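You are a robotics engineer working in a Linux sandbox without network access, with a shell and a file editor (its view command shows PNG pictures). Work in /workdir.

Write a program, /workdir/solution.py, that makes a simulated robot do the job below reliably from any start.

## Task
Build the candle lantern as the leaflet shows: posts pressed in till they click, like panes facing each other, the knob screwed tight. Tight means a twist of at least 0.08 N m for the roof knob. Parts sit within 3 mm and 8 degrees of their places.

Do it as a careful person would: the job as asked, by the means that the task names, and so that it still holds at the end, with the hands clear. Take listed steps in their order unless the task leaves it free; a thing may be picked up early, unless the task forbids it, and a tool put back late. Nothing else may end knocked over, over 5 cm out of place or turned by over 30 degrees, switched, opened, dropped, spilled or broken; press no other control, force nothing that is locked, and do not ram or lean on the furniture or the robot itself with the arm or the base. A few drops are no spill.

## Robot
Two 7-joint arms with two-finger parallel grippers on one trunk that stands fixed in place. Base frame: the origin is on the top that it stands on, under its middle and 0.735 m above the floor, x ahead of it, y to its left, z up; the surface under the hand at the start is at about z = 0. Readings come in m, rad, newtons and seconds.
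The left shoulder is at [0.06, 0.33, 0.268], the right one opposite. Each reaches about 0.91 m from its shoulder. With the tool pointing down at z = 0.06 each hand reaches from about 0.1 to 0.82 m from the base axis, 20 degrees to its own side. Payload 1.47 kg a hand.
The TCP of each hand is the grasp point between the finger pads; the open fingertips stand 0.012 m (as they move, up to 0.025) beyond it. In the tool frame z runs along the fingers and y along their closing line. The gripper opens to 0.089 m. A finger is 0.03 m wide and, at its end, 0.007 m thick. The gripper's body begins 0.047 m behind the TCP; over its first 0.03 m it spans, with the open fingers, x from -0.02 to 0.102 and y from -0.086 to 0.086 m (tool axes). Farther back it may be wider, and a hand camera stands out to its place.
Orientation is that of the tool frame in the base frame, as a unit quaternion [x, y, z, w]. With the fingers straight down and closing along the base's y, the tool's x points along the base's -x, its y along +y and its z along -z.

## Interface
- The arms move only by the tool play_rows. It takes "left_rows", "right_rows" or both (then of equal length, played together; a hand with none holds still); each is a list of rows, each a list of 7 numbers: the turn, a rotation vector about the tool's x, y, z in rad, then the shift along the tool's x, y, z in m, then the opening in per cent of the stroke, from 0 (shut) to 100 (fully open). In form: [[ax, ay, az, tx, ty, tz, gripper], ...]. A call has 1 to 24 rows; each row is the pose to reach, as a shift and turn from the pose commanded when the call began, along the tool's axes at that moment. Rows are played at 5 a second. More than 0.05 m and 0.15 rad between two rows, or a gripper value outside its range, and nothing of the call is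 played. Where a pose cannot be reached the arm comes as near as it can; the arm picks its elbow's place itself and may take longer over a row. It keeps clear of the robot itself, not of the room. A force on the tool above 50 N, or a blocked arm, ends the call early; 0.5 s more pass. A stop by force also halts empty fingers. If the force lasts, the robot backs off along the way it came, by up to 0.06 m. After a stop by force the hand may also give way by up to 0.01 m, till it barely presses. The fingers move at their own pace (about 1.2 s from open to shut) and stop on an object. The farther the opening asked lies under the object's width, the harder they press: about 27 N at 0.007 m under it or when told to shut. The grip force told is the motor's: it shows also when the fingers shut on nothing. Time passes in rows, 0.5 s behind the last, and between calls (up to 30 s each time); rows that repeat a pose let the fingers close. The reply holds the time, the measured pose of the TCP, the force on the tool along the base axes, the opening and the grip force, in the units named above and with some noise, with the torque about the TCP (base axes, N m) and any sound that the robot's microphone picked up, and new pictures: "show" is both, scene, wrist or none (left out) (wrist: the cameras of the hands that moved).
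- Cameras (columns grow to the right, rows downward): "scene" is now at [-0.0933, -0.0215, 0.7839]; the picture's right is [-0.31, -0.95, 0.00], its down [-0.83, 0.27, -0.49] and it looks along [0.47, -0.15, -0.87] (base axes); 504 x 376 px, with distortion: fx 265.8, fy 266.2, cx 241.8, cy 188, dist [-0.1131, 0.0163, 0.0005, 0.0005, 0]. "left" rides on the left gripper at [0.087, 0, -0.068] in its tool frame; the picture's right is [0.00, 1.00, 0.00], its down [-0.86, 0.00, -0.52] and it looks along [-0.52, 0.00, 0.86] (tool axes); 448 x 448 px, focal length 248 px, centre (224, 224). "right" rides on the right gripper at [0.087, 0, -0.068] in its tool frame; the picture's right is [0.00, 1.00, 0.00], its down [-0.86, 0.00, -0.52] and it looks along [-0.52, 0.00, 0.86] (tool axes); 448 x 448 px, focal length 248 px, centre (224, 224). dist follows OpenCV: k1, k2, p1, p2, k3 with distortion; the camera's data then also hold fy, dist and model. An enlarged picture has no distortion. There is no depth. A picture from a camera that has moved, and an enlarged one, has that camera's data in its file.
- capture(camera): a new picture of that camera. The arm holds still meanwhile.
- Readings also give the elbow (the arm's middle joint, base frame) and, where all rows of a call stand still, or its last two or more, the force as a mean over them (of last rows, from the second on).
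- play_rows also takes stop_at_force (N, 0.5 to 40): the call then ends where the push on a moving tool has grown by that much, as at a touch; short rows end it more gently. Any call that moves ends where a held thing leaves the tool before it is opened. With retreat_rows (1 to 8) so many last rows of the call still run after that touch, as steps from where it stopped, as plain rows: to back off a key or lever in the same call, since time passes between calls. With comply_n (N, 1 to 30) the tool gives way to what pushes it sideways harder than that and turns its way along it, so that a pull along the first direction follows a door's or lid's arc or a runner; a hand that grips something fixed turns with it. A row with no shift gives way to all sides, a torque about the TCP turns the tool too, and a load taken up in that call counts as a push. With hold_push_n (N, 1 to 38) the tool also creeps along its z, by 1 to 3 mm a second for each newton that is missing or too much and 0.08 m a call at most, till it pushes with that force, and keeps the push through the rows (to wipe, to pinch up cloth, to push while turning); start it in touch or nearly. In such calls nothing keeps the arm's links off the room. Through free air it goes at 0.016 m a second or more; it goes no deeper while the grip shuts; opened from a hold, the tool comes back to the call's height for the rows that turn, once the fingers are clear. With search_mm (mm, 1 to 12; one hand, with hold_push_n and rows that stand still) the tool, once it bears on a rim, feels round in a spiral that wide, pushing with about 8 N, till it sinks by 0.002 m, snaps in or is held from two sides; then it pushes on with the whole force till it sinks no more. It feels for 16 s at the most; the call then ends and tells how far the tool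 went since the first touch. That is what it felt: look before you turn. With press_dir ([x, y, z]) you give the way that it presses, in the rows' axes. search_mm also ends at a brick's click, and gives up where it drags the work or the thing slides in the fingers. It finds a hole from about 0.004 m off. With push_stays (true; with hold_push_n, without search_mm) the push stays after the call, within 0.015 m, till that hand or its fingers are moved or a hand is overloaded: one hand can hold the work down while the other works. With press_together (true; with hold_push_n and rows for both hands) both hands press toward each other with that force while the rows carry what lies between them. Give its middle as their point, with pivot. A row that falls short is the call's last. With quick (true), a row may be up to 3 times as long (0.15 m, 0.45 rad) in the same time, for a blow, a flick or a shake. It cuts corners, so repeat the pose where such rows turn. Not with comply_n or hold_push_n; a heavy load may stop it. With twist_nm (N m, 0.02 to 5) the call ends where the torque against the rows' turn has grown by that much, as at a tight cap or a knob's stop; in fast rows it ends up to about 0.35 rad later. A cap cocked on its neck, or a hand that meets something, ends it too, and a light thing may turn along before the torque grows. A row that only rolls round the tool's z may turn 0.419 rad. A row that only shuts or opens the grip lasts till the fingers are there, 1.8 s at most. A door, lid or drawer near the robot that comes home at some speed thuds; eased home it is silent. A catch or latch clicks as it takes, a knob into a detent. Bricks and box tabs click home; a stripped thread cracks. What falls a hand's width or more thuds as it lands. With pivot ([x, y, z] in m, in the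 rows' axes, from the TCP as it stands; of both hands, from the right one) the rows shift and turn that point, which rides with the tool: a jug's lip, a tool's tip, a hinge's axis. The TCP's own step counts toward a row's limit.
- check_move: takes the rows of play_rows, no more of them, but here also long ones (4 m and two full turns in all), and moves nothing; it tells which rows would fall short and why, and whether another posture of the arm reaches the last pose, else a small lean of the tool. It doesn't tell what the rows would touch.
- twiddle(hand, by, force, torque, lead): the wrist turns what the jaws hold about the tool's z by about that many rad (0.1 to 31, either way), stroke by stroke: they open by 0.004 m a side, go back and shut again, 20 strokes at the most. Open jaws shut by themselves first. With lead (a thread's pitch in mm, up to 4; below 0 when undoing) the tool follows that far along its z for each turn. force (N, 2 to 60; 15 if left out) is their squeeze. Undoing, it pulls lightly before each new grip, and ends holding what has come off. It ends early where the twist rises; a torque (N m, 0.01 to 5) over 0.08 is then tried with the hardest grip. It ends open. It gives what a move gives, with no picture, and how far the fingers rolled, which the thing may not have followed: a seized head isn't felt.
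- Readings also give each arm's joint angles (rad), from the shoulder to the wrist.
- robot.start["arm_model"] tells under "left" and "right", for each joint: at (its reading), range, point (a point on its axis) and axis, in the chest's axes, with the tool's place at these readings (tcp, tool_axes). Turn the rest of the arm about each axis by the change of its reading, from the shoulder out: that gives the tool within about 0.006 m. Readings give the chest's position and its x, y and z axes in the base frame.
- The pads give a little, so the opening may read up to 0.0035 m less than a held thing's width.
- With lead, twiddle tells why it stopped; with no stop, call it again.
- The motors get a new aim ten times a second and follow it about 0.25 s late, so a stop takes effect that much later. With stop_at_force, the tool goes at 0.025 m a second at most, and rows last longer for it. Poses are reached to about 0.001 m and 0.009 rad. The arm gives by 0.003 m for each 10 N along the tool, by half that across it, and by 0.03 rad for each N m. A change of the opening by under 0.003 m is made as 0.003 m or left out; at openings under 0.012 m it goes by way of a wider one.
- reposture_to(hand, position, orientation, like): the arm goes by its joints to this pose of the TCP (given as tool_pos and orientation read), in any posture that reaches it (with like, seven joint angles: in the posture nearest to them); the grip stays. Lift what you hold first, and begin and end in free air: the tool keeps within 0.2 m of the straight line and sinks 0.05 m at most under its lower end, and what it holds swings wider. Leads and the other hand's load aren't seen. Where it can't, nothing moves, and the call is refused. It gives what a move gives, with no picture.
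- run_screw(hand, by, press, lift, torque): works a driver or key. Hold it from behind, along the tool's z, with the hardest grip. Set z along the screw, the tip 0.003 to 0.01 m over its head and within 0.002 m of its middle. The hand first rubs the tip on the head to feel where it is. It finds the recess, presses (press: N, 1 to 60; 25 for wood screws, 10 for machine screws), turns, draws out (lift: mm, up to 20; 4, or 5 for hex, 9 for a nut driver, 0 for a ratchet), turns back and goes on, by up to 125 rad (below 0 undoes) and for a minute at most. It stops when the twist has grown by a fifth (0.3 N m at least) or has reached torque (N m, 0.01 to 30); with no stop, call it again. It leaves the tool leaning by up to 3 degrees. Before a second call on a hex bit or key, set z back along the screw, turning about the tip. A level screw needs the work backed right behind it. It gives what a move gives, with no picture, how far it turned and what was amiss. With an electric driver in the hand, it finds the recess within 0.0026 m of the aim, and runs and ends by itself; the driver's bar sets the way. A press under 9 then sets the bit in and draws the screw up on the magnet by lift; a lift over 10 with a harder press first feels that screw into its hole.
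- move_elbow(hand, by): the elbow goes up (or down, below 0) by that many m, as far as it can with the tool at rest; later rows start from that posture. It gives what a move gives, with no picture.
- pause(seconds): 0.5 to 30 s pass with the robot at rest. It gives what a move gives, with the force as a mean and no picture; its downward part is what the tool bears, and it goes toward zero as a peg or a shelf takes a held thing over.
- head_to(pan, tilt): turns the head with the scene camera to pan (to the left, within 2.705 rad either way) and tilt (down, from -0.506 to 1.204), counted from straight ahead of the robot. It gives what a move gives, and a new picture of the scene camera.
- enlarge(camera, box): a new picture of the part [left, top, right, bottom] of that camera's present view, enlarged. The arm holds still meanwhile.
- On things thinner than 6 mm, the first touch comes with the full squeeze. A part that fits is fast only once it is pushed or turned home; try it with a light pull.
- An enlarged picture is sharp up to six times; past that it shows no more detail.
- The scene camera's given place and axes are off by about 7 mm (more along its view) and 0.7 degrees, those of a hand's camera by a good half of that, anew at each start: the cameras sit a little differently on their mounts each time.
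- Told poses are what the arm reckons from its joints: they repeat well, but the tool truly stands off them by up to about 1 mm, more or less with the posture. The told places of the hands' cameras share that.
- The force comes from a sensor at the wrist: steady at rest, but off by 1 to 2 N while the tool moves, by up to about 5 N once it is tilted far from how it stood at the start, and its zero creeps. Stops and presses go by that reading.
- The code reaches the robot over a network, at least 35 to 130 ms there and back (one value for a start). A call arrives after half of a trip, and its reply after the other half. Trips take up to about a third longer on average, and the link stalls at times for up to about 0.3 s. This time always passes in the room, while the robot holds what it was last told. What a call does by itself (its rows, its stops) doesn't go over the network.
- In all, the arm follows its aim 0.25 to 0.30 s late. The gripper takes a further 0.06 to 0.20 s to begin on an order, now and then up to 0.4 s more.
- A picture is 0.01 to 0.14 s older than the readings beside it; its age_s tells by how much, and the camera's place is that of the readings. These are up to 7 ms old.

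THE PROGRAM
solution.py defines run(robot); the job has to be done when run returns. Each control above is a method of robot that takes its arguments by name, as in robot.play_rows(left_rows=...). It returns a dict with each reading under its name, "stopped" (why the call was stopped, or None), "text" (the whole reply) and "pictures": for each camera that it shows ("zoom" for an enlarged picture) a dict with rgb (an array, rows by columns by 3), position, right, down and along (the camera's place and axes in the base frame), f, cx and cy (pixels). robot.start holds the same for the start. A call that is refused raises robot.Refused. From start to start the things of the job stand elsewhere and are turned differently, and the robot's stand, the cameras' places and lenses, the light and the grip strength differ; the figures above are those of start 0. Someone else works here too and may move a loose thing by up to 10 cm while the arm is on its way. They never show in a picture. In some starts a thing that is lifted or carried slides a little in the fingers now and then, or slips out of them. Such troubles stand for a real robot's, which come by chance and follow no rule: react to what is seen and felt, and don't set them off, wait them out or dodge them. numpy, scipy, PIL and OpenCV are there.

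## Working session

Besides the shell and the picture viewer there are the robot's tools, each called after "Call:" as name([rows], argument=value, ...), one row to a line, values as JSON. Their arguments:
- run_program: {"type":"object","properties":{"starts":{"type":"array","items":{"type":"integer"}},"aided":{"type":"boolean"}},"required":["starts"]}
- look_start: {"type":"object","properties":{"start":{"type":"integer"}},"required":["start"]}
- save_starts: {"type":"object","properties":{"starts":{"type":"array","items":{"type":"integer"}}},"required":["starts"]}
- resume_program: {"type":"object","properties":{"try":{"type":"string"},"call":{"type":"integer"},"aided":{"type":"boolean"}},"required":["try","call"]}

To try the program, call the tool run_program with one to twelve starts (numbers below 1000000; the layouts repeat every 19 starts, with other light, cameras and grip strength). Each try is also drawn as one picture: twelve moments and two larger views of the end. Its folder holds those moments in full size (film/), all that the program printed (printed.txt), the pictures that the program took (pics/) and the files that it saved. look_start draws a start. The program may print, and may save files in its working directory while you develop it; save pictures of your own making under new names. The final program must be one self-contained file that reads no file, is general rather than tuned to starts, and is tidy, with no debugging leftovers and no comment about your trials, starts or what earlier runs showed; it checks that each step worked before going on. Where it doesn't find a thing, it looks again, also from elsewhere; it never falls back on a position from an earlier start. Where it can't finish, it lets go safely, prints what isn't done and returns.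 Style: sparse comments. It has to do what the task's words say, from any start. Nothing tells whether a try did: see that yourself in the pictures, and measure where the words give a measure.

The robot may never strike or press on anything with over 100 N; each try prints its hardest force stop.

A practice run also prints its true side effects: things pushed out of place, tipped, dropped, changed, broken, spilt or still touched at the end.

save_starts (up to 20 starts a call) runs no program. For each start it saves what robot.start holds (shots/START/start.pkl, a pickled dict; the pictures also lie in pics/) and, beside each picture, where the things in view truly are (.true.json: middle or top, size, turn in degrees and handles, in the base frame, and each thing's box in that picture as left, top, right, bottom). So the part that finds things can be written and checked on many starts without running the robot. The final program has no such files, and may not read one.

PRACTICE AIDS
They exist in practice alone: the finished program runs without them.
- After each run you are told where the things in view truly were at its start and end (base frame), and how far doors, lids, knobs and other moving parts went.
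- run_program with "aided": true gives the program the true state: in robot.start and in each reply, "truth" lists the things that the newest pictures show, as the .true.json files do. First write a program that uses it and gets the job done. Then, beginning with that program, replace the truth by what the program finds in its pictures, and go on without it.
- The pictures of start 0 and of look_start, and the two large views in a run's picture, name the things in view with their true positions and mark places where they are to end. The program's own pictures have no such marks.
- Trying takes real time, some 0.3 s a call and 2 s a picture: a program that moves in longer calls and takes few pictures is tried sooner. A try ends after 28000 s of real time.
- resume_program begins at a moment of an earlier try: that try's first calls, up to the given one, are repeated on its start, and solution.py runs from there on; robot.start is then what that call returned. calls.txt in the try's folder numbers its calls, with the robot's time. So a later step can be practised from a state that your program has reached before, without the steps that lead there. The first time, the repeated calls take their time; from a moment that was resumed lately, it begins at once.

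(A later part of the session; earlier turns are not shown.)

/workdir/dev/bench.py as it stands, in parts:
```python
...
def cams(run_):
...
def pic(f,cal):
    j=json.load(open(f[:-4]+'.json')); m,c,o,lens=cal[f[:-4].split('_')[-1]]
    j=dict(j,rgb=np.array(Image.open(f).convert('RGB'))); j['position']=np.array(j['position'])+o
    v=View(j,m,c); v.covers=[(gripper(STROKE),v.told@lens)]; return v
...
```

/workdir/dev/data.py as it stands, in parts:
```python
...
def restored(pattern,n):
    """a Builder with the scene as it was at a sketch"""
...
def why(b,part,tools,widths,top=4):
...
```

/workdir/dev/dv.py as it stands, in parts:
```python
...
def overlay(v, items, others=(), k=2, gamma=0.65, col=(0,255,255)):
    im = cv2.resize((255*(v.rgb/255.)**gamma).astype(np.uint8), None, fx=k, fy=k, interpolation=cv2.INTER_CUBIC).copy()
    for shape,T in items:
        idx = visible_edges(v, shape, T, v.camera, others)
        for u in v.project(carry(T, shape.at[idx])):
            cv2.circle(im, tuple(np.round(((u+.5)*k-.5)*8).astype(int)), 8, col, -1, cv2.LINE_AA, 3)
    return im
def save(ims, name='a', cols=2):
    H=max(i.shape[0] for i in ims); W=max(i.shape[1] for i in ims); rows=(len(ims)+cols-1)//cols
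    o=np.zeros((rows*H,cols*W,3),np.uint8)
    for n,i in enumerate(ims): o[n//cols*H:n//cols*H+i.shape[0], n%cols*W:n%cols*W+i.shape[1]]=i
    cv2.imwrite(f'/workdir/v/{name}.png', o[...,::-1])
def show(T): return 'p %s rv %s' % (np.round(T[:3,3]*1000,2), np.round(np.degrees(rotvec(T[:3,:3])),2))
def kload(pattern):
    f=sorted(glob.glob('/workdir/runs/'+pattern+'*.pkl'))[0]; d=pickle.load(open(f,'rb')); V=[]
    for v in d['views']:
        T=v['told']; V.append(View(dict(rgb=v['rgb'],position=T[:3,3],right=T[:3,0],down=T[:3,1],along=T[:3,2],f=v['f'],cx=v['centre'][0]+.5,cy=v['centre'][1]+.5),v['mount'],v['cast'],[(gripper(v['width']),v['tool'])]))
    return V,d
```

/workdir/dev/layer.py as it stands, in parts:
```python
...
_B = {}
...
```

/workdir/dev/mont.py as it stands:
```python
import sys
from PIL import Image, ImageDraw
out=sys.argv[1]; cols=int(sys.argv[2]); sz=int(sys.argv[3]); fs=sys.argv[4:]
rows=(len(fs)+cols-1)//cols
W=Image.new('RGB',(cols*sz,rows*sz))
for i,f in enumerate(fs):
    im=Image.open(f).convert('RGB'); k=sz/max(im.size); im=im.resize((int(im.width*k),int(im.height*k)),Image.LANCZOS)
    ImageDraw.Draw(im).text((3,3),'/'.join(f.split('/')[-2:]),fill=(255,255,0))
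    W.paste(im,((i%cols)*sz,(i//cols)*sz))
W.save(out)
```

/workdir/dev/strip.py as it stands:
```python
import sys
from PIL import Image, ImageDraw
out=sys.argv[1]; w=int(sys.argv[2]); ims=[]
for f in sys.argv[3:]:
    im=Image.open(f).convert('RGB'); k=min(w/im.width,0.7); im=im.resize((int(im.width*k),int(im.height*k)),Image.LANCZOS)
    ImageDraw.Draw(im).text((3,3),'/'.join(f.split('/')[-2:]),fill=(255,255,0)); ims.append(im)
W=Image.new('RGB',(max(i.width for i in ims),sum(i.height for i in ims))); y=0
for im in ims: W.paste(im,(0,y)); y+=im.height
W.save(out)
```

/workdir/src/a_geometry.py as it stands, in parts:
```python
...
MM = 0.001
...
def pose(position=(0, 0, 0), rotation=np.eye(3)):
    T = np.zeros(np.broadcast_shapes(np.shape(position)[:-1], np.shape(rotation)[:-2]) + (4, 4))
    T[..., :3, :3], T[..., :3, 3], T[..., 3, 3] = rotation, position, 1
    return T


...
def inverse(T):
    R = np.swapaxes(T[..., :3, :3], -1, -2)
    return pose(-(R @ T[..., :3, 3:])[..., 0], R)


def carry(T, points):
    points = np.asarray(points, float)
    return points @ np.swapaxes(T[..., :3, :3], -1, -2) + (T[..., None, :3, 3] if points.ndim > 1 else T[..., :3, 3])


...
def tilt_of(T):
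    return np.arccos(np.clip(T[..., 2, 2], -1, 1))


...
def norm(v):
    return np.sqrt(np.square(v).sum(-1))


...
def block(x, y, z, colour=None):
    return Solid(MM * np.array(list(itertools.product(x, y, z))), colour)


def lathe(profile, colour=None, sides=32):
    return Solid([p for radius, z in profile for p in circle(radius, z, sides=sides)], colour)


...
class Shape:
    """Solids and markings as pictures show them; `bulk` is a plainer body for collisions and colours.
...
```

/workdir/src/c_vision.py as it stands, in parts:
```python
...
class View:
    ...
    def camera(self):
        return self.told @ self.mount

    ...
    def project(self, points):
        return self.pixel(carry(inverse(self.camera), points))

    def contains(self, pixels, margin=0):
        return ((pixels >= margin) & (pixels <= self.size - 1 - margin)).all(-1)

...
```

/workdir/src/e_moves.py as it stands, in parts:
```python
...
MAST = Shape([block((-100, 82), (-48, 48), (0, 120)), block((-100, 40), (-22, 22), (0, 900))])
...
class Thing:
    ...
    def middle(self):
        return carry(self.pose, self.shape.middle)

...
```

Call:
run_program(starts=[203,214,215,216,217,218,219,220], aided=true)

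```text
start 203: the program ran to its end; ended at 827 s after 390 calls; force stops 0; side effects: none; picture: runs/030_start203/film.png
truly, at the start (base frame, m): red candle middle [0.288, 0.138, 0.015], turned 77.0 degrees; orange lantern pane middle [0.62, -0.092, 0.059], turned 0.0 degrees; orange lantern pane middle [0.735, 0.038, 0.059], turned 0.0 degrees; white lantern pane middle [0.735, -0.092, 0.059], turned 0.0 degrees; white lantern pane middle [0.62, 0.038, 0.059], turned 0.0 degrees; lantern roof middle [0.2, -0.08, 0.035], turned 0.0 degrees; lantern post middle [0.16, 0.055, 0.071], turned 0.0 degrees; lantern post middle [0.22, 0.055, 0.071], turned 0.0 degrees; lantern post middle [0.28, 0.055, 0.071], turned 0.0 degrees; lantern post middle [0.34, 0.055, 0.071], turned 0.0 degrees; roof knob middle [0.565, 0.212, 0.013], turned -35.0 degrees; lantern base middle [0.46, -0.03, 0.022], turned 0.0 degrees; green work board middle [0.46, -0.02, 0.014], turned 0.0 degrees
truly, at the end (base frame, m): red candle middle [0.46, -0.03, 0.038], turned 83.0 degrees; orange lantern pane middle [0.62, -0.092, 0.059], turned 0.0 degrees; orange lantern pane middle [0.735, 0.038, 0.059], turned 0.0 degrees; white lantern pane middle [0.735, -0.092, 0.059], turned 0.0 degrees; white lantern pane middle [0.62, 0.038, 0.059], turned 0.0 degrees; lantern roof middle [0.2, -0.08, 0.035], turned 0.0 degrees; lantern post middle [0.418, 0.012, 0.077], turned 90.0 degrees; lantern post middle [0.502, 0.012, 0.077], turned 0.0 degrees; lantern post middle [0.502, -0.072, 0.077], turned 179.0 degrees; lantern post middle [0.418, -0.072, 0.077], turned 0.0 degrees; roof knob middle [0.565, 0.212, 0.013], turned -35.0 degrees
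post:2; post:2; post:2; Not done: orange pane, orange pane, white pane, white pane, roof, knob.

start 214: the program ran to its end; ended at 858 s after 414 calls; force stops 0; side effects: none; picture: runs/030_start214/film.png
truly, at the start (base frame, m): red candle middle [0.395, 0.108, 0.018], turned -1.0 degrees; orange lantern pane middle [0.62, -0.092, 0.059], turned 0.0 degrees; orange lantern pane middle [0.735, 0.038, 0.059], turned 0.0 degrees; white lantern pane middle [0.735, -0.092, 0.059], turned 0.0 degrees; white lantern pane middle [0.62, 0.038, 0.059], turned 0.0 degrees; lantern roof middle [0.2, -0.08, 0.035], turned 0.0 degrees; lantern post middle [0.16, 0.055, 0.071], turned 0.0 degrees; lantern post middle [0.22, 0.055, 0.071], turned 0.0 degrees; lantern post middle [0.28, 0.055, 0.071], turned 0.0 degrees; lantern post middle [0.34, 0.055, 0.071], turned 0.0 degrees; roof knob middle [0.325, -0.13, 0.025], turned 0.0 degrees; lantern base middle [0.46, -0.03, 0.022], turned 0.0 degrees; green work board middle [0.46, -0.02, 0.014], turned 0.0 degrees; lantern leaflet middle [0.817, 0.242, 0.133], turned 0.0 degrees
truly, at the end (base frame, m): red candle middle [0.459, -0.03, 0.038], turned 7.0 degrees; orange lantern pane middle [0.62, -0.092, 0.059], turned 0.0 degrees; orange lantern pane middle [0.735, 0.038, 0.059], turned 0.0 degrees; white lantern pane middle [0.735, -0.092, 0.059], turned 0.0 degrees; white lantern pane middle [0.62, 0.038, 0.059], turned 0.0 degrees; lantern roof middle [0.2, -0.08, 0.035], turned 0.0 degrees; lantern post middle [0.418, -0.072, 0.077], turned 90.0 degrees; lantern post middle [0.502, -0.072, 0.077], turned 90.0 degrees; lantern post middle [0.502, 0.012, 0.077], turned -90.0 degrees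; lantern post middle [0.418, 0.012, 0.077], turned 0.0 degrees; roof knob middle [0.325, -0.13, 0.025], turned 0.0 degrees
post:2; post:2; post:2; post:2; Not done: orange pane, orange pane, white pane, white pane, roof, knob.

start 215: the program ran to its end; ended at 851 s after 398 calls; force stops 0; side effects: none; picture: runs/030_start215/film.png
truly, at the start (base frame, m): red candle middle [0.418, 0.247, 0.009], turned 97.0 degrees; orange lantern pane middle [0.62, -0.092, 0.059], turned 0.0 degrees; orange lantern pane middle [0.735, 0.038, 0.059], turned 0.0 degrees; white lantern pane middle [0.735, -0.092, 0.059], turned 0.0 degrees; white lantern pane middle [0.62, 0.038, 0.059], turned 0.0 degrees; lantern roof middle [0.2, -0.08, 0.035], turned 0.0 degrees; lantern post middle [0.16, 0.055, 0.071], turned 0.0 degrees; lantern post middle [0.22, 0.055, 0.071], turned 0.0 degrees; lantern post middle [0.28, 0.055, 0.071], turned 0.0 degrees; lantern post middle [0.34, 0.055, 0.071], turned 0.0 degrees; roof knob middle [0.325, -0.13, 0.025], turned 0.0 degrees; lantern base middle [0.46, -0.03, 0.022], turned 0.0 degrees; green work board middle [0.46, -0.02, 0.014], turned 0.0 degrees
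truly, at the end (base frame, m): red candle middle [0.46, -0.03, 0.038], turned 76.0 degrees; orange lantern pane middle [0.62, -0.092, 0.059], turned 0.0 degrees; orange lantern pane middle [0.735, 0.038, 0.059], turned 0.0 degrees; white lantern pane middle [0.735, -0.092, 0.059], turned 0.0 degrees; white lantern pane middle [0.62, 0.038, 0.059], turned 0.0 degrees; lantern roof middle [0.2, -0.08, 0.035], turned 0.0 degrees; lantern post middle [0.418, -0.072, 0.077], turned 90.0 degrees; lantern post middle [0.418, 0.012, 0.077], turned 0.0 degrees; lantern post middle [0.502, 0.012, 0.077], turned 90.0 degrees; lantern post middle [0.502, -0.072, 0.077], turned 0.0 degrees; roof knob middle [0.325, -0.13, 0.025], turned 0.0 degrees
post:3; post:2; post:2; Not done: orange pane, orange pane, white pane, white pane, roof, knob.

start 216: the program ran to its end; ended at 943 s after 424 calls; force stops 0; side effects: none; picture: runs/030_start216/film.png
truly, at the start (base frame, m): red candle middle [0.257, 0.142, 0.014], turned -175.0 degrees; orange lantern pane middle [0.62, -0.092, 0.059], turned 0.0 degrees; orange lantern pane middle [0.735, 0.038, 0.059], turned 0.0 degrees; white lantern pane middle [0.735, -0.092, 0.059], turned 0.0 degrees; white lantern pane middle [0.62, 0.038, 0.059], turned 0.0 degrees; lantern roof middle [0.2, -0.08, 0.035], turned 0.0 degrees; lantern post middle [0.16, 0.055, 0.071], turned 0.0 degrees; lantern post middle [0.22, 0.055, 0.071], turned 0.0 degrees; lantern post middle [0.28, 0.055, 0.071], turned 0.0 degrees; lantern post middle [0.34, 0.055, 0.071], turned 0.0 degrees; roof knob middle [0.325, -0.13, 0.025], turned 0.0 degrees; lantern leaflet middle [0.758, 0.26, 0.133], turned 4.0 degrees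; lantern base middle [0.46, -0.03, 0.022], turned 0.0 degrees; green work board middle [0.46, -0.02, 0.014], turned 0.0 degrees
truly, at the end (base frame, m): red candle middle [0.459, -0.03, 0.038], turned -163.0 degrees; orange lantern pane middle [0.62, -0.092, 0.059], turned 0.0 degrees; orange lantern pane middle [0.735, 0.038, 0.059], turned 0.0 degrees; white lantern pane middle [0.735, -0.092, 0.059], turned 0.0 degrees; white lantern pane middle [0.62, 0.038, 0.059], turned 0.0 degrees; lantern roof middle [0.2, -0.08, 0.035], turned 0.0 degrees; lantern post middle [0.15, 0.055, 0.072], turned 0.0 degrees; lantern post middle [0.418, -0.072, 0.077], turned 0.0 degrees; lantern post middle [0.502, 0.012, 0.077], turned 0.0 degrees; lantern post middle [0.418, 0.012, 0.077], turned -91.0 degrees; roof knob middle [0.325, -0.13, 0.025], turned 0.0 degrees
candle:2; post:4 FAILED; post:3; post:3; Not done: post, orange pane, orange pane, white pane, white pane, roof, knob.

start 217: the program ran to its end; ended at 950 s after 445 calls; force stops 0; side effects: none; picture: runs/030_start217/film.png
truly, at the start (base frame, m): red candle middle [0.144, 0.14, 0.014], turned 89.0 degrees; orange lantern pane middle [0.62, -0.092, 0.059], turned 0.0 degrees; orange lantern pane middle [0.735, 0.038, 0.059], turned 0.0 degrees; white lantern pane middle [0.735, -0.092, 0.059], turned 0.0 degrees; white lantern pane middle [0.62, 0.038, 0.059], turned 0.0 degrees; lantern roof middle [0.2, -0.08, 0.035], turned 0.0 degrees; lantern post middle [0.16, 0.055, 0.071], turned 0.0 degrees; lantern post middle [0.22, 0.055, 0.071], turned 0.0 degrees; lantern post middle [0.28, 0.055, 0.071], turned 0.0 degrees; lantern post middle [0.34, 0.055, 0.071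], turned 0.0 degrees; roof knob middle [0.325, -0.13, 0.025], turned 0.0 degrees; lantern base middle [0.46, -0.03, 0.022], turned 0.0 degrees; green work board middle [0.46, -0.02, 0.014], turned 0.0 degrees
truly, at the end (base frame, m): red candle middle [0.46, -0.03, 0.038], turned 37.0 degrees; orange lantern pane middle [0.62, -0.092, 0.059], turned 0.0 degrees; orange lantern pane middle [0.735, 0.038, 0.059], turned 0.0 degrees; white lantern pane middle [0.735, -0.092, 0.059], turned 0.0 degrees; white lantern pane middle [0.62, 0.038, 0.059], turned 0.0 degrees; lantern roof middle [0.2, -0.08, 0.035], turned 0.0 degrees; lantern post middle [0.418, 0.012, 0.077], turned -90.0 degrees; lantern post middle [0.502, 0.012, 0.077], turned -90.0 degrees; lantern post middle [0.502, -0.072, 0.077], turned 90.0 degrees; lantern post middle [0.418, -0.072, 0.077], turned 0.0 degrees; roof knob middle [0.325, -0.13, 0.025], turned 0.0 degrees
post:2; post:2; post:2; post:2; Not done: orange pane, orange pane, white pane, white pane, roof, knob.

start 218: the program ran to its end; ended at 1201 s after 521 calls; force stops 0; side effects: none; picture: runs/030_start218/film.png
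truly, at the start (base frame, m): red candle middle [0.335, -0.05, 0.018], turned 0.0 degrees; orange lantern pane middle [0.62, -0.092, 0.059], turned 0.0 degrees; orange lantern pane middle [0.735, 0.038, 0.059], turned 0.0 degrees; white lantern pane middle [0.735, -0.092, 0.059], turned 0.0 degrees; white lantern pane middle [0.62, 0.038, 0.059], turned 0.0 degrees; lantern roof middle [0.2, -0.08, 0.035], turned 0.0 degrees; lantern post middle [0.16, 0.055, 0.071], turned 0.0 degrees; lantern post middle [0.22, 0.055, 0.071], turned 0.0 degrees; lantern post middle [0.28, 0.055, 0.071], turned 0.0 degrees; lantern post middle [0.34, 0.055, 0.071], turned 0.0 degrees; roof knob middle [0.348, 0.155, 0.016], turned -86.0 degrees; lantern base middle [0.46, -0.03, 0.022], turned 0.0 degrees; green work board middle [0.46, -0.02, 0.014], turned 0.0 degrees
truly, at the end (base frame, m): red candle middle [0.46, -0.03, 0.038], turned 28.0 degrees; orange lantern pane middle [0.62, -0.092, 0.059], turned 0.0 degrees; orange lantern pane middle [0.735, 0.038, 0.059], turned 0.0 degrees; white lantern pane middle [0.735, -0.092, 0.059], turned 0.0 degrees; white lantern pane middle [0.62, 0.038, 0.059], turned 0.0 degrees; lantern roof middle [0.2, -0.08, 0.035], turned 0.0 degrees; lantern post middle [0.087, 0.04, 0.018], turned -179.0 degrees; lantern post middle [0.502, -0.072, 0.077], turned -89.0 degrees; lantern post middle [0.502, 0.012, 0.077], turned -90.0 degrees; lantern post middle [0.418, 0.012, 0.077], turned 1.0 degrees; roof knob middle [0.348, 0.155, 0.016], turned -86.0 degrees
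post:2; post:3; post:2; post:5 FAILED; Not done: post, orange pane, orange pane, white pane, white pane, roof, knob.

start 219: the program ran to its end; ended at 797 s after 390 calls; force stops 0; side effects: none; picture: runs/030_start219/film.png
truly, at the start (base frame, m): red candle middle [0.152, 0.22, 0.009], turned -38.0 degrees; orange lantern pane middle [0.62, -0.092, 0.059], turned 0.0 degrees; orange lantern pane middle [0.735, 0.038, 0.059], turned 0.0 degrees; white lantern pane middle [0.735, -0.092, 0.059], turned 0.0 degrees; white lantern pane middle [0.62, 0.038, 0.059], turned 0.0 degrees; lantern roof middle [0.2, -0.08, 0.035], turned 0.0 degrees; lantern post middle [0.16, 0.055, 0.071], turned 0.0 degrees; lantern post middle [0.22, 0.055, 0.071], turned 0.0 degrees; lantern post middle [0.28, 0.055, 0.071], turned 0.0 degrees; lantern post middle [0.34, 0.055, 0.071], turned 0.0 degrees; roof knob middle [0.325, -0.13, 0.025], turned 0.0 degrees; lantern base middle [0.46, -0.03, 0.022], turned 0.0 degrees; green work board middle [0.46, -0.02, 0.014], turned 0.0 degrees; lantern leaflet middle [0.763, 0.275, 0.133], turned 2.0 degrees
truly, at the end (base frame, m): red candle middle [0.46, -0.03, 0.038], turned -59.0 degrees; orange lantern pane middle [0.62, -0.092, 0.059], turned 0.0 degrees; orange lantern pane middle [0.735, 0.038, 0.059], turned 0.0 degrees; white lantern pane middle [0.735, -0.092, 0.059], turned 0.0 degrees; white lantern pane middle [0.62, 0.038, 0.059], turned 0.0 degrees; lantern roof middle [0.2, -0.08, 0.035], turned 0.0 degrees; lantern post middle [0.502, -0.072, 0.077], turned 0.0 degrees; lantern post middle [0.502, 0.012, 0.077], turned -90.0 degrees; lantern post middle [0.418, -0.072, 0.077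], turned 0.0 degrees; lantern post middle [0.418, 0.012, 0.077], turned 0.0 degrees; roof knob middle [0.325, -0.13, 0.025], turned 0.0 degrees
post:2; post:2; post:2; Not done: orange pane, orange pane, white pane, white pane, roof, knob.

start 220: the program ran to its end; ended at 1065 s after 437 calls; force stops 0; side effects: none; picture: runs/030_start220/film.png
truly, at the start (base frame, m): red candle middle [0.335, -0.05, 0.018], turned 0.0 degrees; orange lantern pane middle [0.62, -0.092, 0.059], turned 0.0 degrees; orange lantern pane middle [0.735, 0.038, 0.059], turned 0.0 degrees; white lantern pane middle [0.735, -0.092, 0.059], turned 0.0 degrees; white lantern pane middle [0.62, 0.038, 0.059], turned 0.0 degrees; lantern roof middle [0.2, -0.08, 0.035], turned 0.0 degrees; lantern post middle [0.16, 0.055, 0.071], turned 0.0 degrees; lantern post middle [0.22, 0.055, 0.071], turned 0.0 degrees; lantern post middle [0.28, 0.055, 0.071], turned 0.0 degrees; lantern post middle [0.34, 0.055, 0.071], turned 0.0 degrees; roof knob middle [0.439, 0.207, 0.014], turned -161.0 degrees; lantern base middle [0.46, -0.03, 0.022], turned 0.0 degrees; green work board middle [0.46, -0.02, 0.014], turned 0.0 degrees
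truly, at the end (base frame, m): red candle middle [0.459, -0.029, 0.038], turned 9.0 degrees; orange lantern pane middle [0.62, -0.092, 0.059], turned 0.0 degrees; orange lantern pane middle [0.735, 0.038, 0.059], turned 0.0 degrees; white lantern pane middle [0.735, -0.092, 0.059], turned 0.0 degrees; white lantern pane middle [0.62, 0.038, 0.059], turned 0.0 degrees; lantern roof middle [0.2, -0.08, 0.035], turned 0.0 degrees; lantern post middle [0.128, 0.145, 0.016], turned -128.0 degrees; lantern post middle [0.21, 0.055, 0.072], turned 0.0 degrees; lantern post middle [0.502, -0.072, 0.077], turned 90.0 degrees; lantern post middle [0.502, 0.012, 0.077], turned -90.0 degrees; roof knob middle [0.439, 0.207, 0.014], turned -161.0 degrees
post:4 FAILED; post:3; post:4 FAILED; post:3; Not done: post, post, orange pane, orange pane, white pane, white pane, roof, knob.
```

```bash
cd /workdir && cp dev/final_026.py solution.py; W=900 dev/lg2.sh 030_start215 030_start216 030_start218 030_start220; ALL=1 dev/lg2.sh 030_start216 | head -2; cat dev/mont.py >/dev/null
```

```text
=== 030_start215
=== 030_start216
post | k012 [0.22 0.055 0.071] tilt 0 e [0.1 -0. 0.1] tilt 0 | R fit | !DROP [0.29 0.04 0.29] | k014 [0.149 0.055 0.072] tilt 12 e [-0.2 0. 0.] tilt 12 | !no hand can get at  | k015 [0.149 0.055 0.072] tilt 12 e [-0.1 -0.2 0.3] tilt 12 | !no hand can get at  | ...
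=== 030_start218
post | k025 [0.16 0.055 0.071] tilt 0 e [-0.2 0.1 0.2] tilt 0 | R fit | !DROP [0.22 0.04 0.19] | k028 lost [0.097 0.041 0.02] tilt 100 e [10. 1.2 1.6] tilt 101 | !was not found | k030 [0.097 0.041 0.019] tilt 100 e [9.7 1. 1.4] tilt 101 | !no hand can get at  | k033 [0.097 0.041 0.02] tilt 100 e [9.6 1.1 1.9] tilt 101 | !no hand can get at  | ...
=== 030_start220
post | k005 [0.28 0.055 0.071] tilt 0 e [0.5 0. 0.1] tilt 0 | L fit | !DROP [0.28 0.06 0.24] | k007 [0.209 0.056 0.072] tilt 12 e [-0.4 0.9 -0.2] tilt 12 | !no hand can get at  | k008 [0.209 0.056 0.072] tilt 12 e [-0.2 0.6 -0.2] tilt 12 | !no hand can get at  | ...
post | k016 [0.16 0.056 0.071] tilt 0 e [0.1 0.7 -0.2] tilt 0 | R fit | !DROP [0.21 0.06 0.29] | k017 [0.128 0.147 0.016] tilt 97 e [0.4 2.3 0.1] tilt 96 | !the right hand fell short of [0.16 0.16 0.14] | k017 [0.128 0.147 0.016] tilt 97 e [0.4 2.3 0.1] tilt 96 | !the right hand fell short of [0.16 0.16 0.14] | ...
=== 030_start216
candle | k001 [0.257 0.142 0.014] tilt 18 e [0.3 0.3 0.1] tilt 19 | R fit | !is not where it was | k004 [0.301 0.17 0.009] tilt 0 e [0.2 0.1 -0.4] tilt 0 | R fit
```

```bash
cd /workdir/dev && cat > t48.py <<'E'
from data import *
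import dv,sys; dv._B['level']=0
for a in sys.argv[1:]:
    r,k=a.split(',')
    b,V,d=restored(f'{r}/{k}',int(r.split('start')[1])); sc=b.scene
    part=min((p for p in sc.parts if p.seat is None),key=lambda p:norm((p.pose-d['poses'][0])[:3,3]))
    print(a,show(part.pose)); print([(p.middle.round(3),round(np.degrees(tilt_of(p.pose))),p.lost) for p in sc.posts])
    for fam in (part.kind.upright,part.kind.fallen):
        p=part.pose@fam.tools; p=p[p[:,2,2]<-0.2]
        if len(p): why(b,part,p,[fam.width,fam.width+0.008],3)
E
python3 t48.py 030_start216,k014 030_start220,k007 030_start218,k030; cd ..;  python3 dev/strip.py v/a.png 1200 runs/030_start216/k014*.jpg runs/030_start220/k007*.jpg runs/030_start218/k030*.jpg; grep -A8 "fell short" runs/030_start220/log.txt | head -5
```

```text
030_start216,k014 p [161.46  54.77  13.38] rv [ -0.21 -12.22  -0.25]
[(array([0.502, 0.012, 0.077]), 0, False), (array([0.149, 0.055, 0.072]), 12, False), (array([0.339, 0.055, 0.071]), 0, False), (array([0.187, 0.063, 0.068]), 37, False)]
left reachable 3 of 4 best room [-6.7 -6.7 -7.8] strain [0.36 0.36 0.36] tool z [ 0.21 -0.   -0.98] x [-0.98  0.   -0.21]
      post [-6.7 -6.7 -7.8]
      mast [-2.4 -2.4 -2.4]
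right reachable 3 of 4 best room [-6.7 -6.7 -7.8] strain [0. 0. 0.] tool z [ 0.21 -0.   -0.98] x [-0.98  0.   -0.21]
      post [-6.7 -6.7 -7.8]
      mast [-2.4 -2.4 -2.4]
left reachable 140 of 256 best room [-2.4 -4.3 -5. ] strain [0. 0. 0.] tool z [ 0.11  0.87 -0.49] x [ 0.18 -0.5  -0.85]
      board [11.4  3.3 40. ]
      post [-2.4 -3.1 -5. ]
      roof [ 0.7 -4.3 12.5]
      mast [-1.8 -2.4 -3.2]
      arm [15.4 -2.7 40. ]
right reachable 190 of 256 best room [-0.9 -0.9 -2.9] strain [0.45 0.94 0.41] tool z [ 0.19  0.48 -0.86] x [-0.1   0.88  0.47]
      post [-0.9 -0.9 -2.9]
      mast [-0.3 -0.3 -1.7]
030_start220,k007 p [221.2   56.2   13.12] rv [  0.26 -12.16  -0.17]
[(array([0.209, 0.056, 0.072]), 12, False), (array([0.248, 0.059, 0.072]), 36, False), (array([0.16 , 0.057, 0.07 ]), 0, False), (array([0.34 , 0.056, 0.07 ]), 0, False)]
left reachable 3 of 4 best room [ -1.8  -1.8 -13.5] strain [0.23 0.23 0.23] tool z [ 0.21  0.   -0.98] x [-0.98  0.   -0.21]
      post [ -1.8  -1.8 -10.2]
      post [  5.3   5.3 -13.5]
      mast [ 1.4 40.  40. ]
right reachable 3 of 4 best room [ -1.8  -1.8 -13.5] strain [0. 0. 0.] tool z [ 0.21  0.   -0.98] x [-0.98  0.   -0.21]
      post [ -1.8  -1.8 -10.2]
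      post [  5.3   5.3 -13.5]
      mast [ 1.4 40.  40. ]
left reachable 142 of 256 best room [-1.8 -1.8 -1.8] strain [0. 0. 0.] tool z [-0.28  0.01 -0.96] x [-0.96  0.    0.28]
      post [-1.8 -1.8 -1.8]
right reachable 196 of 256 best room [-1.8 -1.8 -1.8] strain [0. 0. 0.] tool z [-0.28  0.01 -0.96] x [-0.96  0.    0.28]
      post [-1.8 -1.8 -1.8]
030_start218,k030 p [155.66  42.12  30.69] rv [ 77.55 -76.43 -62.86]
[(array([0.502, 0.012, 0.077]), 0, False), (array([ 0.502, -0.072,  0.077]), 0, False), (array([0.418, 0.012, 0.077]), 0, False), (array([0.097, 0.041, 0.019]), 101, False)]
left reachable 56 of 80 best room [-35.8 -35.8 -35.8] strain [0.29 0.29 0.29] tool z [ 0.19 -0.   -0.98] x [-0.98 -0.02 -0.19]
      mast [-35.8 -35.8 -35.8]
right reachable 64 of 80 best room [-35.8 -35.8 -35.8] strain [0. 0. 0.] tool z [ 0.19 -0.   -0.98] x [-0.98 -0.02 -0.19]
      mast [-35.8 -35.8 -35.8]
 758 1400 TROUBLE the right hand fell short of [0.16 0.16 0.14]
 759 1402   LOC post  [0.128 0.147 0.016] tilt 97 TRUE off [0.4 2.3 0.1] tilt 96
 759 1402 TROUBLE the right hand fell short of [0.16 0.16 0.14]
 802 1436      find post p [221.6  56.5  12.6] rv [  0.1 -11.1  -0.6] gain 5122 ratio 0.75 support 0.33 
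 802 1436      find post p [209.2  62.   10.6] rv [ 2.9 -4.4 -4.1] gain 4419 ratio 0.76 support 0.23 
```

View /workdir/v/a.png

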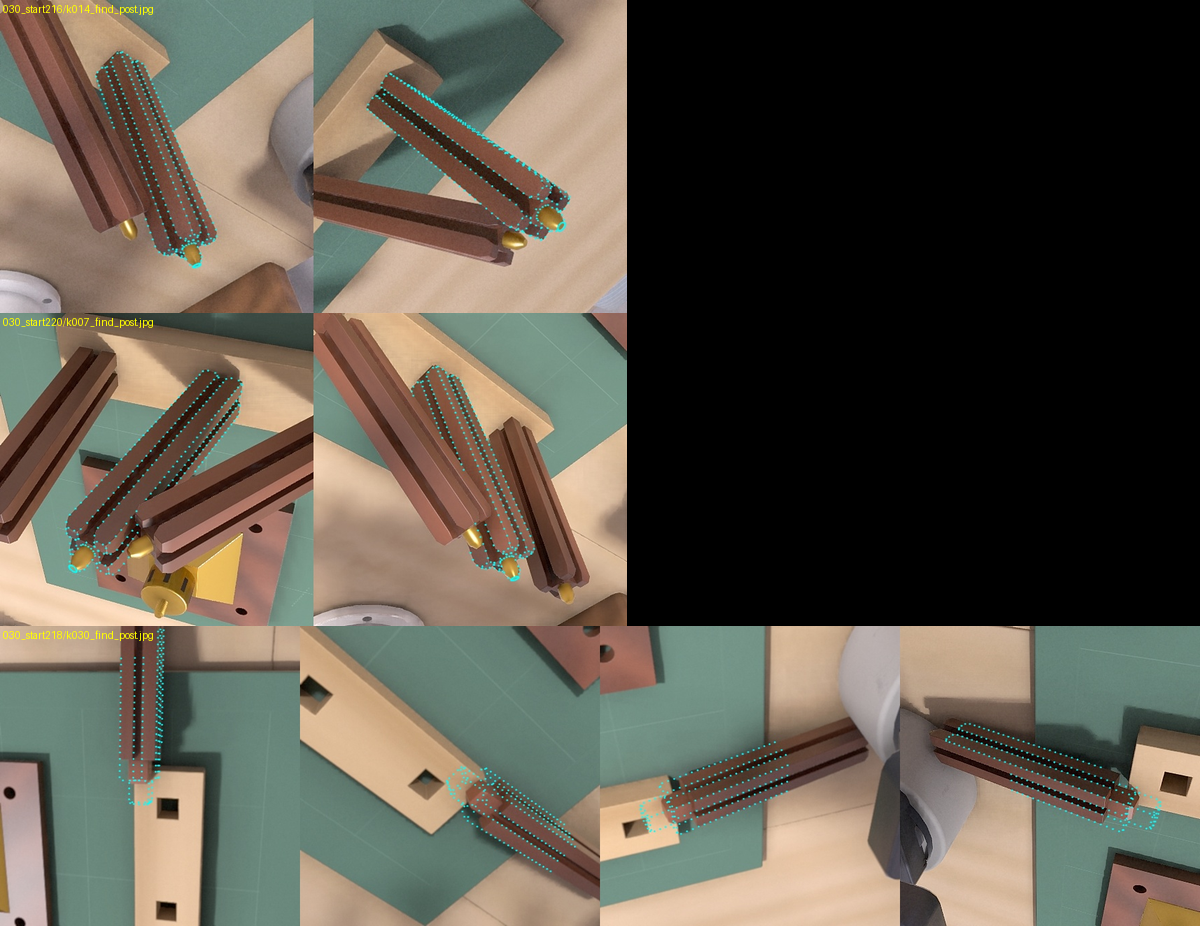

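```bash
cd /workdir/dev && cat > t49.py <<'E'
from data import *
import dv,sys; dv._B['level']=0
ims=[]; C=[]
for f in sorted(glob.glob('/workdir/runs/030_start2*/k*find_post.pkl')):
    V,d=kload(f[14:-4])
    for v in V:
        u=v.project(np.array([[0,0,0.0],[0.0,0,0.12],[0.08,0,0.06]])); z=carry(inverse(v.camera),np.array([0,0,0.1]))[2]
        if v.contains(u,20).all() and z>0.05: C.append((np.arctan2(v.camera[1,3],v.camera[0,3]),v))
C.sort(key=lambda c:c[0]); print(len(C))
for k in np.linspace(0,len(C)-1,6).astype(int):
    v=C[k][1]; print(v.camera[:3,3].round(2)); ims.append(overlay(v,[(MAST,pose())],k=1))
save(ims,cols=3)
E
python3 t49.py
```

```text
0Traceback (most recent call last):
  File "/workdir/dev/t49.py", line 11, in <module>
    v=C[k][1]; print(v.camera[:3,3].round(2)); ims.append(overlay(v,[(MAST,pose())],k=1))
      ~^^^
IndexError: list index out of range
```

View /workdir/v/a.png

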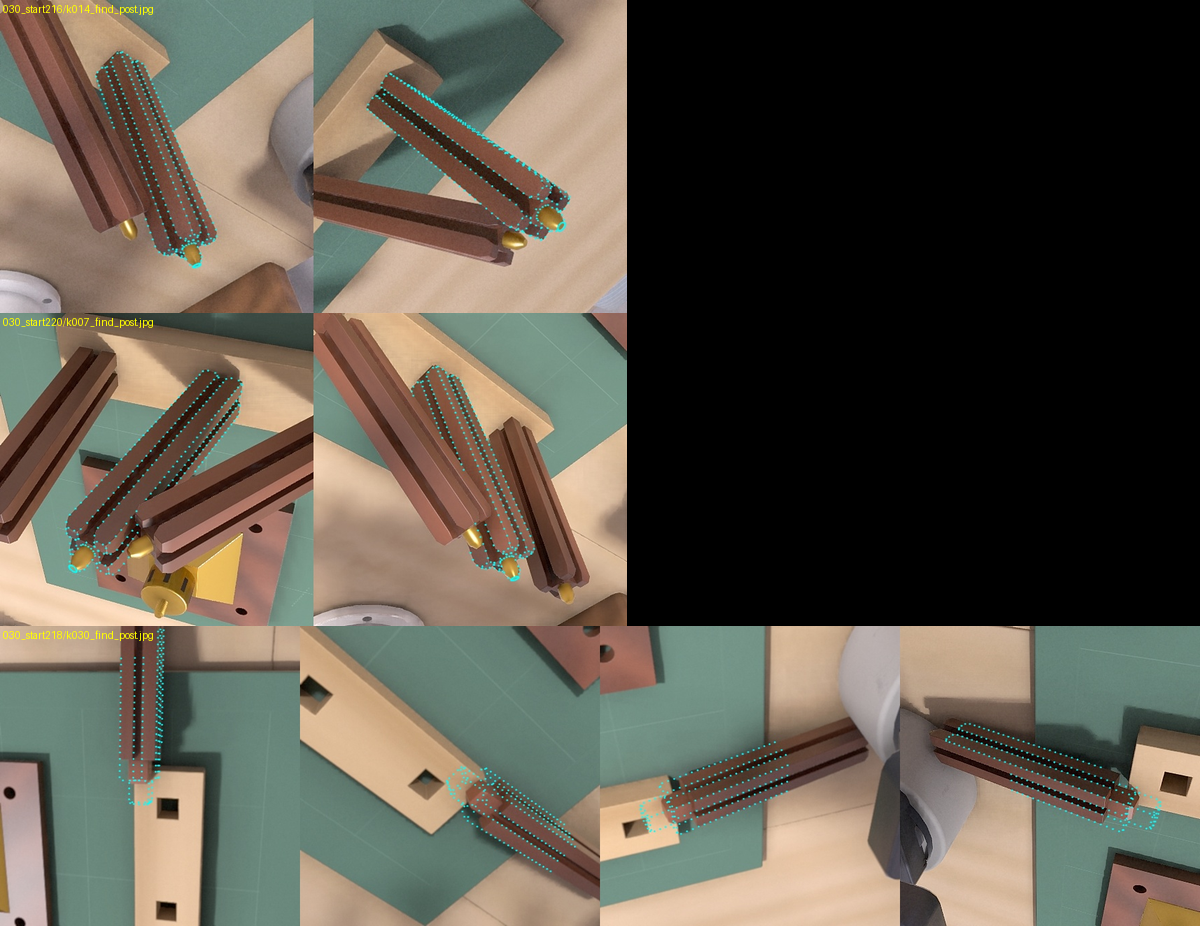

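```bash
cd /workdir/dev && cat > t49.py <<'E'
from bench import *
import dv,sys; dv._B['level']=0
ims=[]; C=[]
for r in ['030_start218','030_start220','030_start216','029_start201','028_start204','028_start203']:
    cal=cams(r)
    for f in glob.glob(f'/workdir/runs/{r}/pics/*.png'):
        if 'zoom' in f or '/000_' in f: continue
        v=pic(f,cal)
        u=v.project(np.array([[0,0,0.0],[0.0,0,0.12],[0.08,0,0.06]])); z=carry(inverse(v.camera),np.array([0,0,0.1]))[2]
        if v.contains(u,5).all() and z>0.05 and u[:,1].max()<330: C.append((np.arctan2(v.camera[1,3],v.camera[0,3]),v))
C.sort(key=lambda c:c[0]); print(len(C))
for k in np.linspace(0,len(C)-1,6).astype(int):
    v=C[k][1]; print(v.camera[:3,3].round(2)); ims.append(overlay(v,[(MAST,pose())],k=1))
save(ims,cols=3)
E
python3 t49.py
```

```text
71
[ 0.28 -0.18  0.45]
[ 0.29 -0.18  0.4 ]
[ 0.29 -0.18  0.45]
[0.29 0.18 0.4 ]
[0.29 0.18 0.4 ]
[0.29 0.18 0.46]
```

View /workdir/v/a.png

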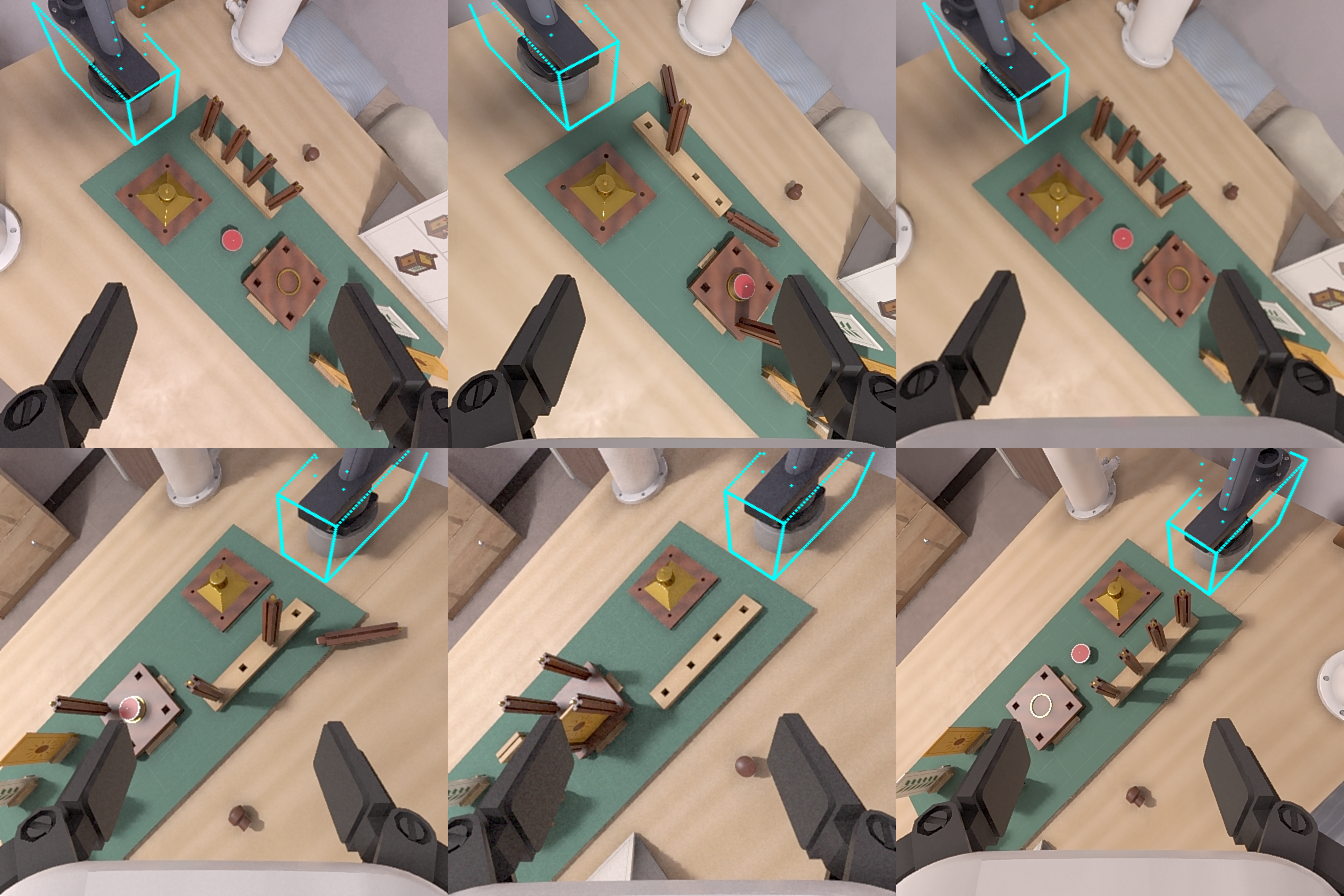

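```bash
cd /workdir/dev && python3 - <<'E'
s=open('t49.py').read()
s=s[:s.index('for k in np.lin')]+'''
M=Shape([lathe(((48,0),(48,100)),sides=12),block((-100,76),(-33,33),(85,120)),block((-100, 40), (-22, 22), (0, 900))],spacing=4*MM)
for k in (14,28,42,56):
    v=C[k][1]; im=overlay(v,[(M,pose())],k=3); u=(v.project(np.array([0.02,0,0.07]))*3).astype(int); im=np.pad(im,((250,250),(250,250),(0,0)))[u[1]:u[1]+500,u[0]:u[0]+500]; ims.append(im)
save(ims,cols=2)
'''
open('t49.py','w').write(s)
E
python3 t49.py
```

```text
71
```

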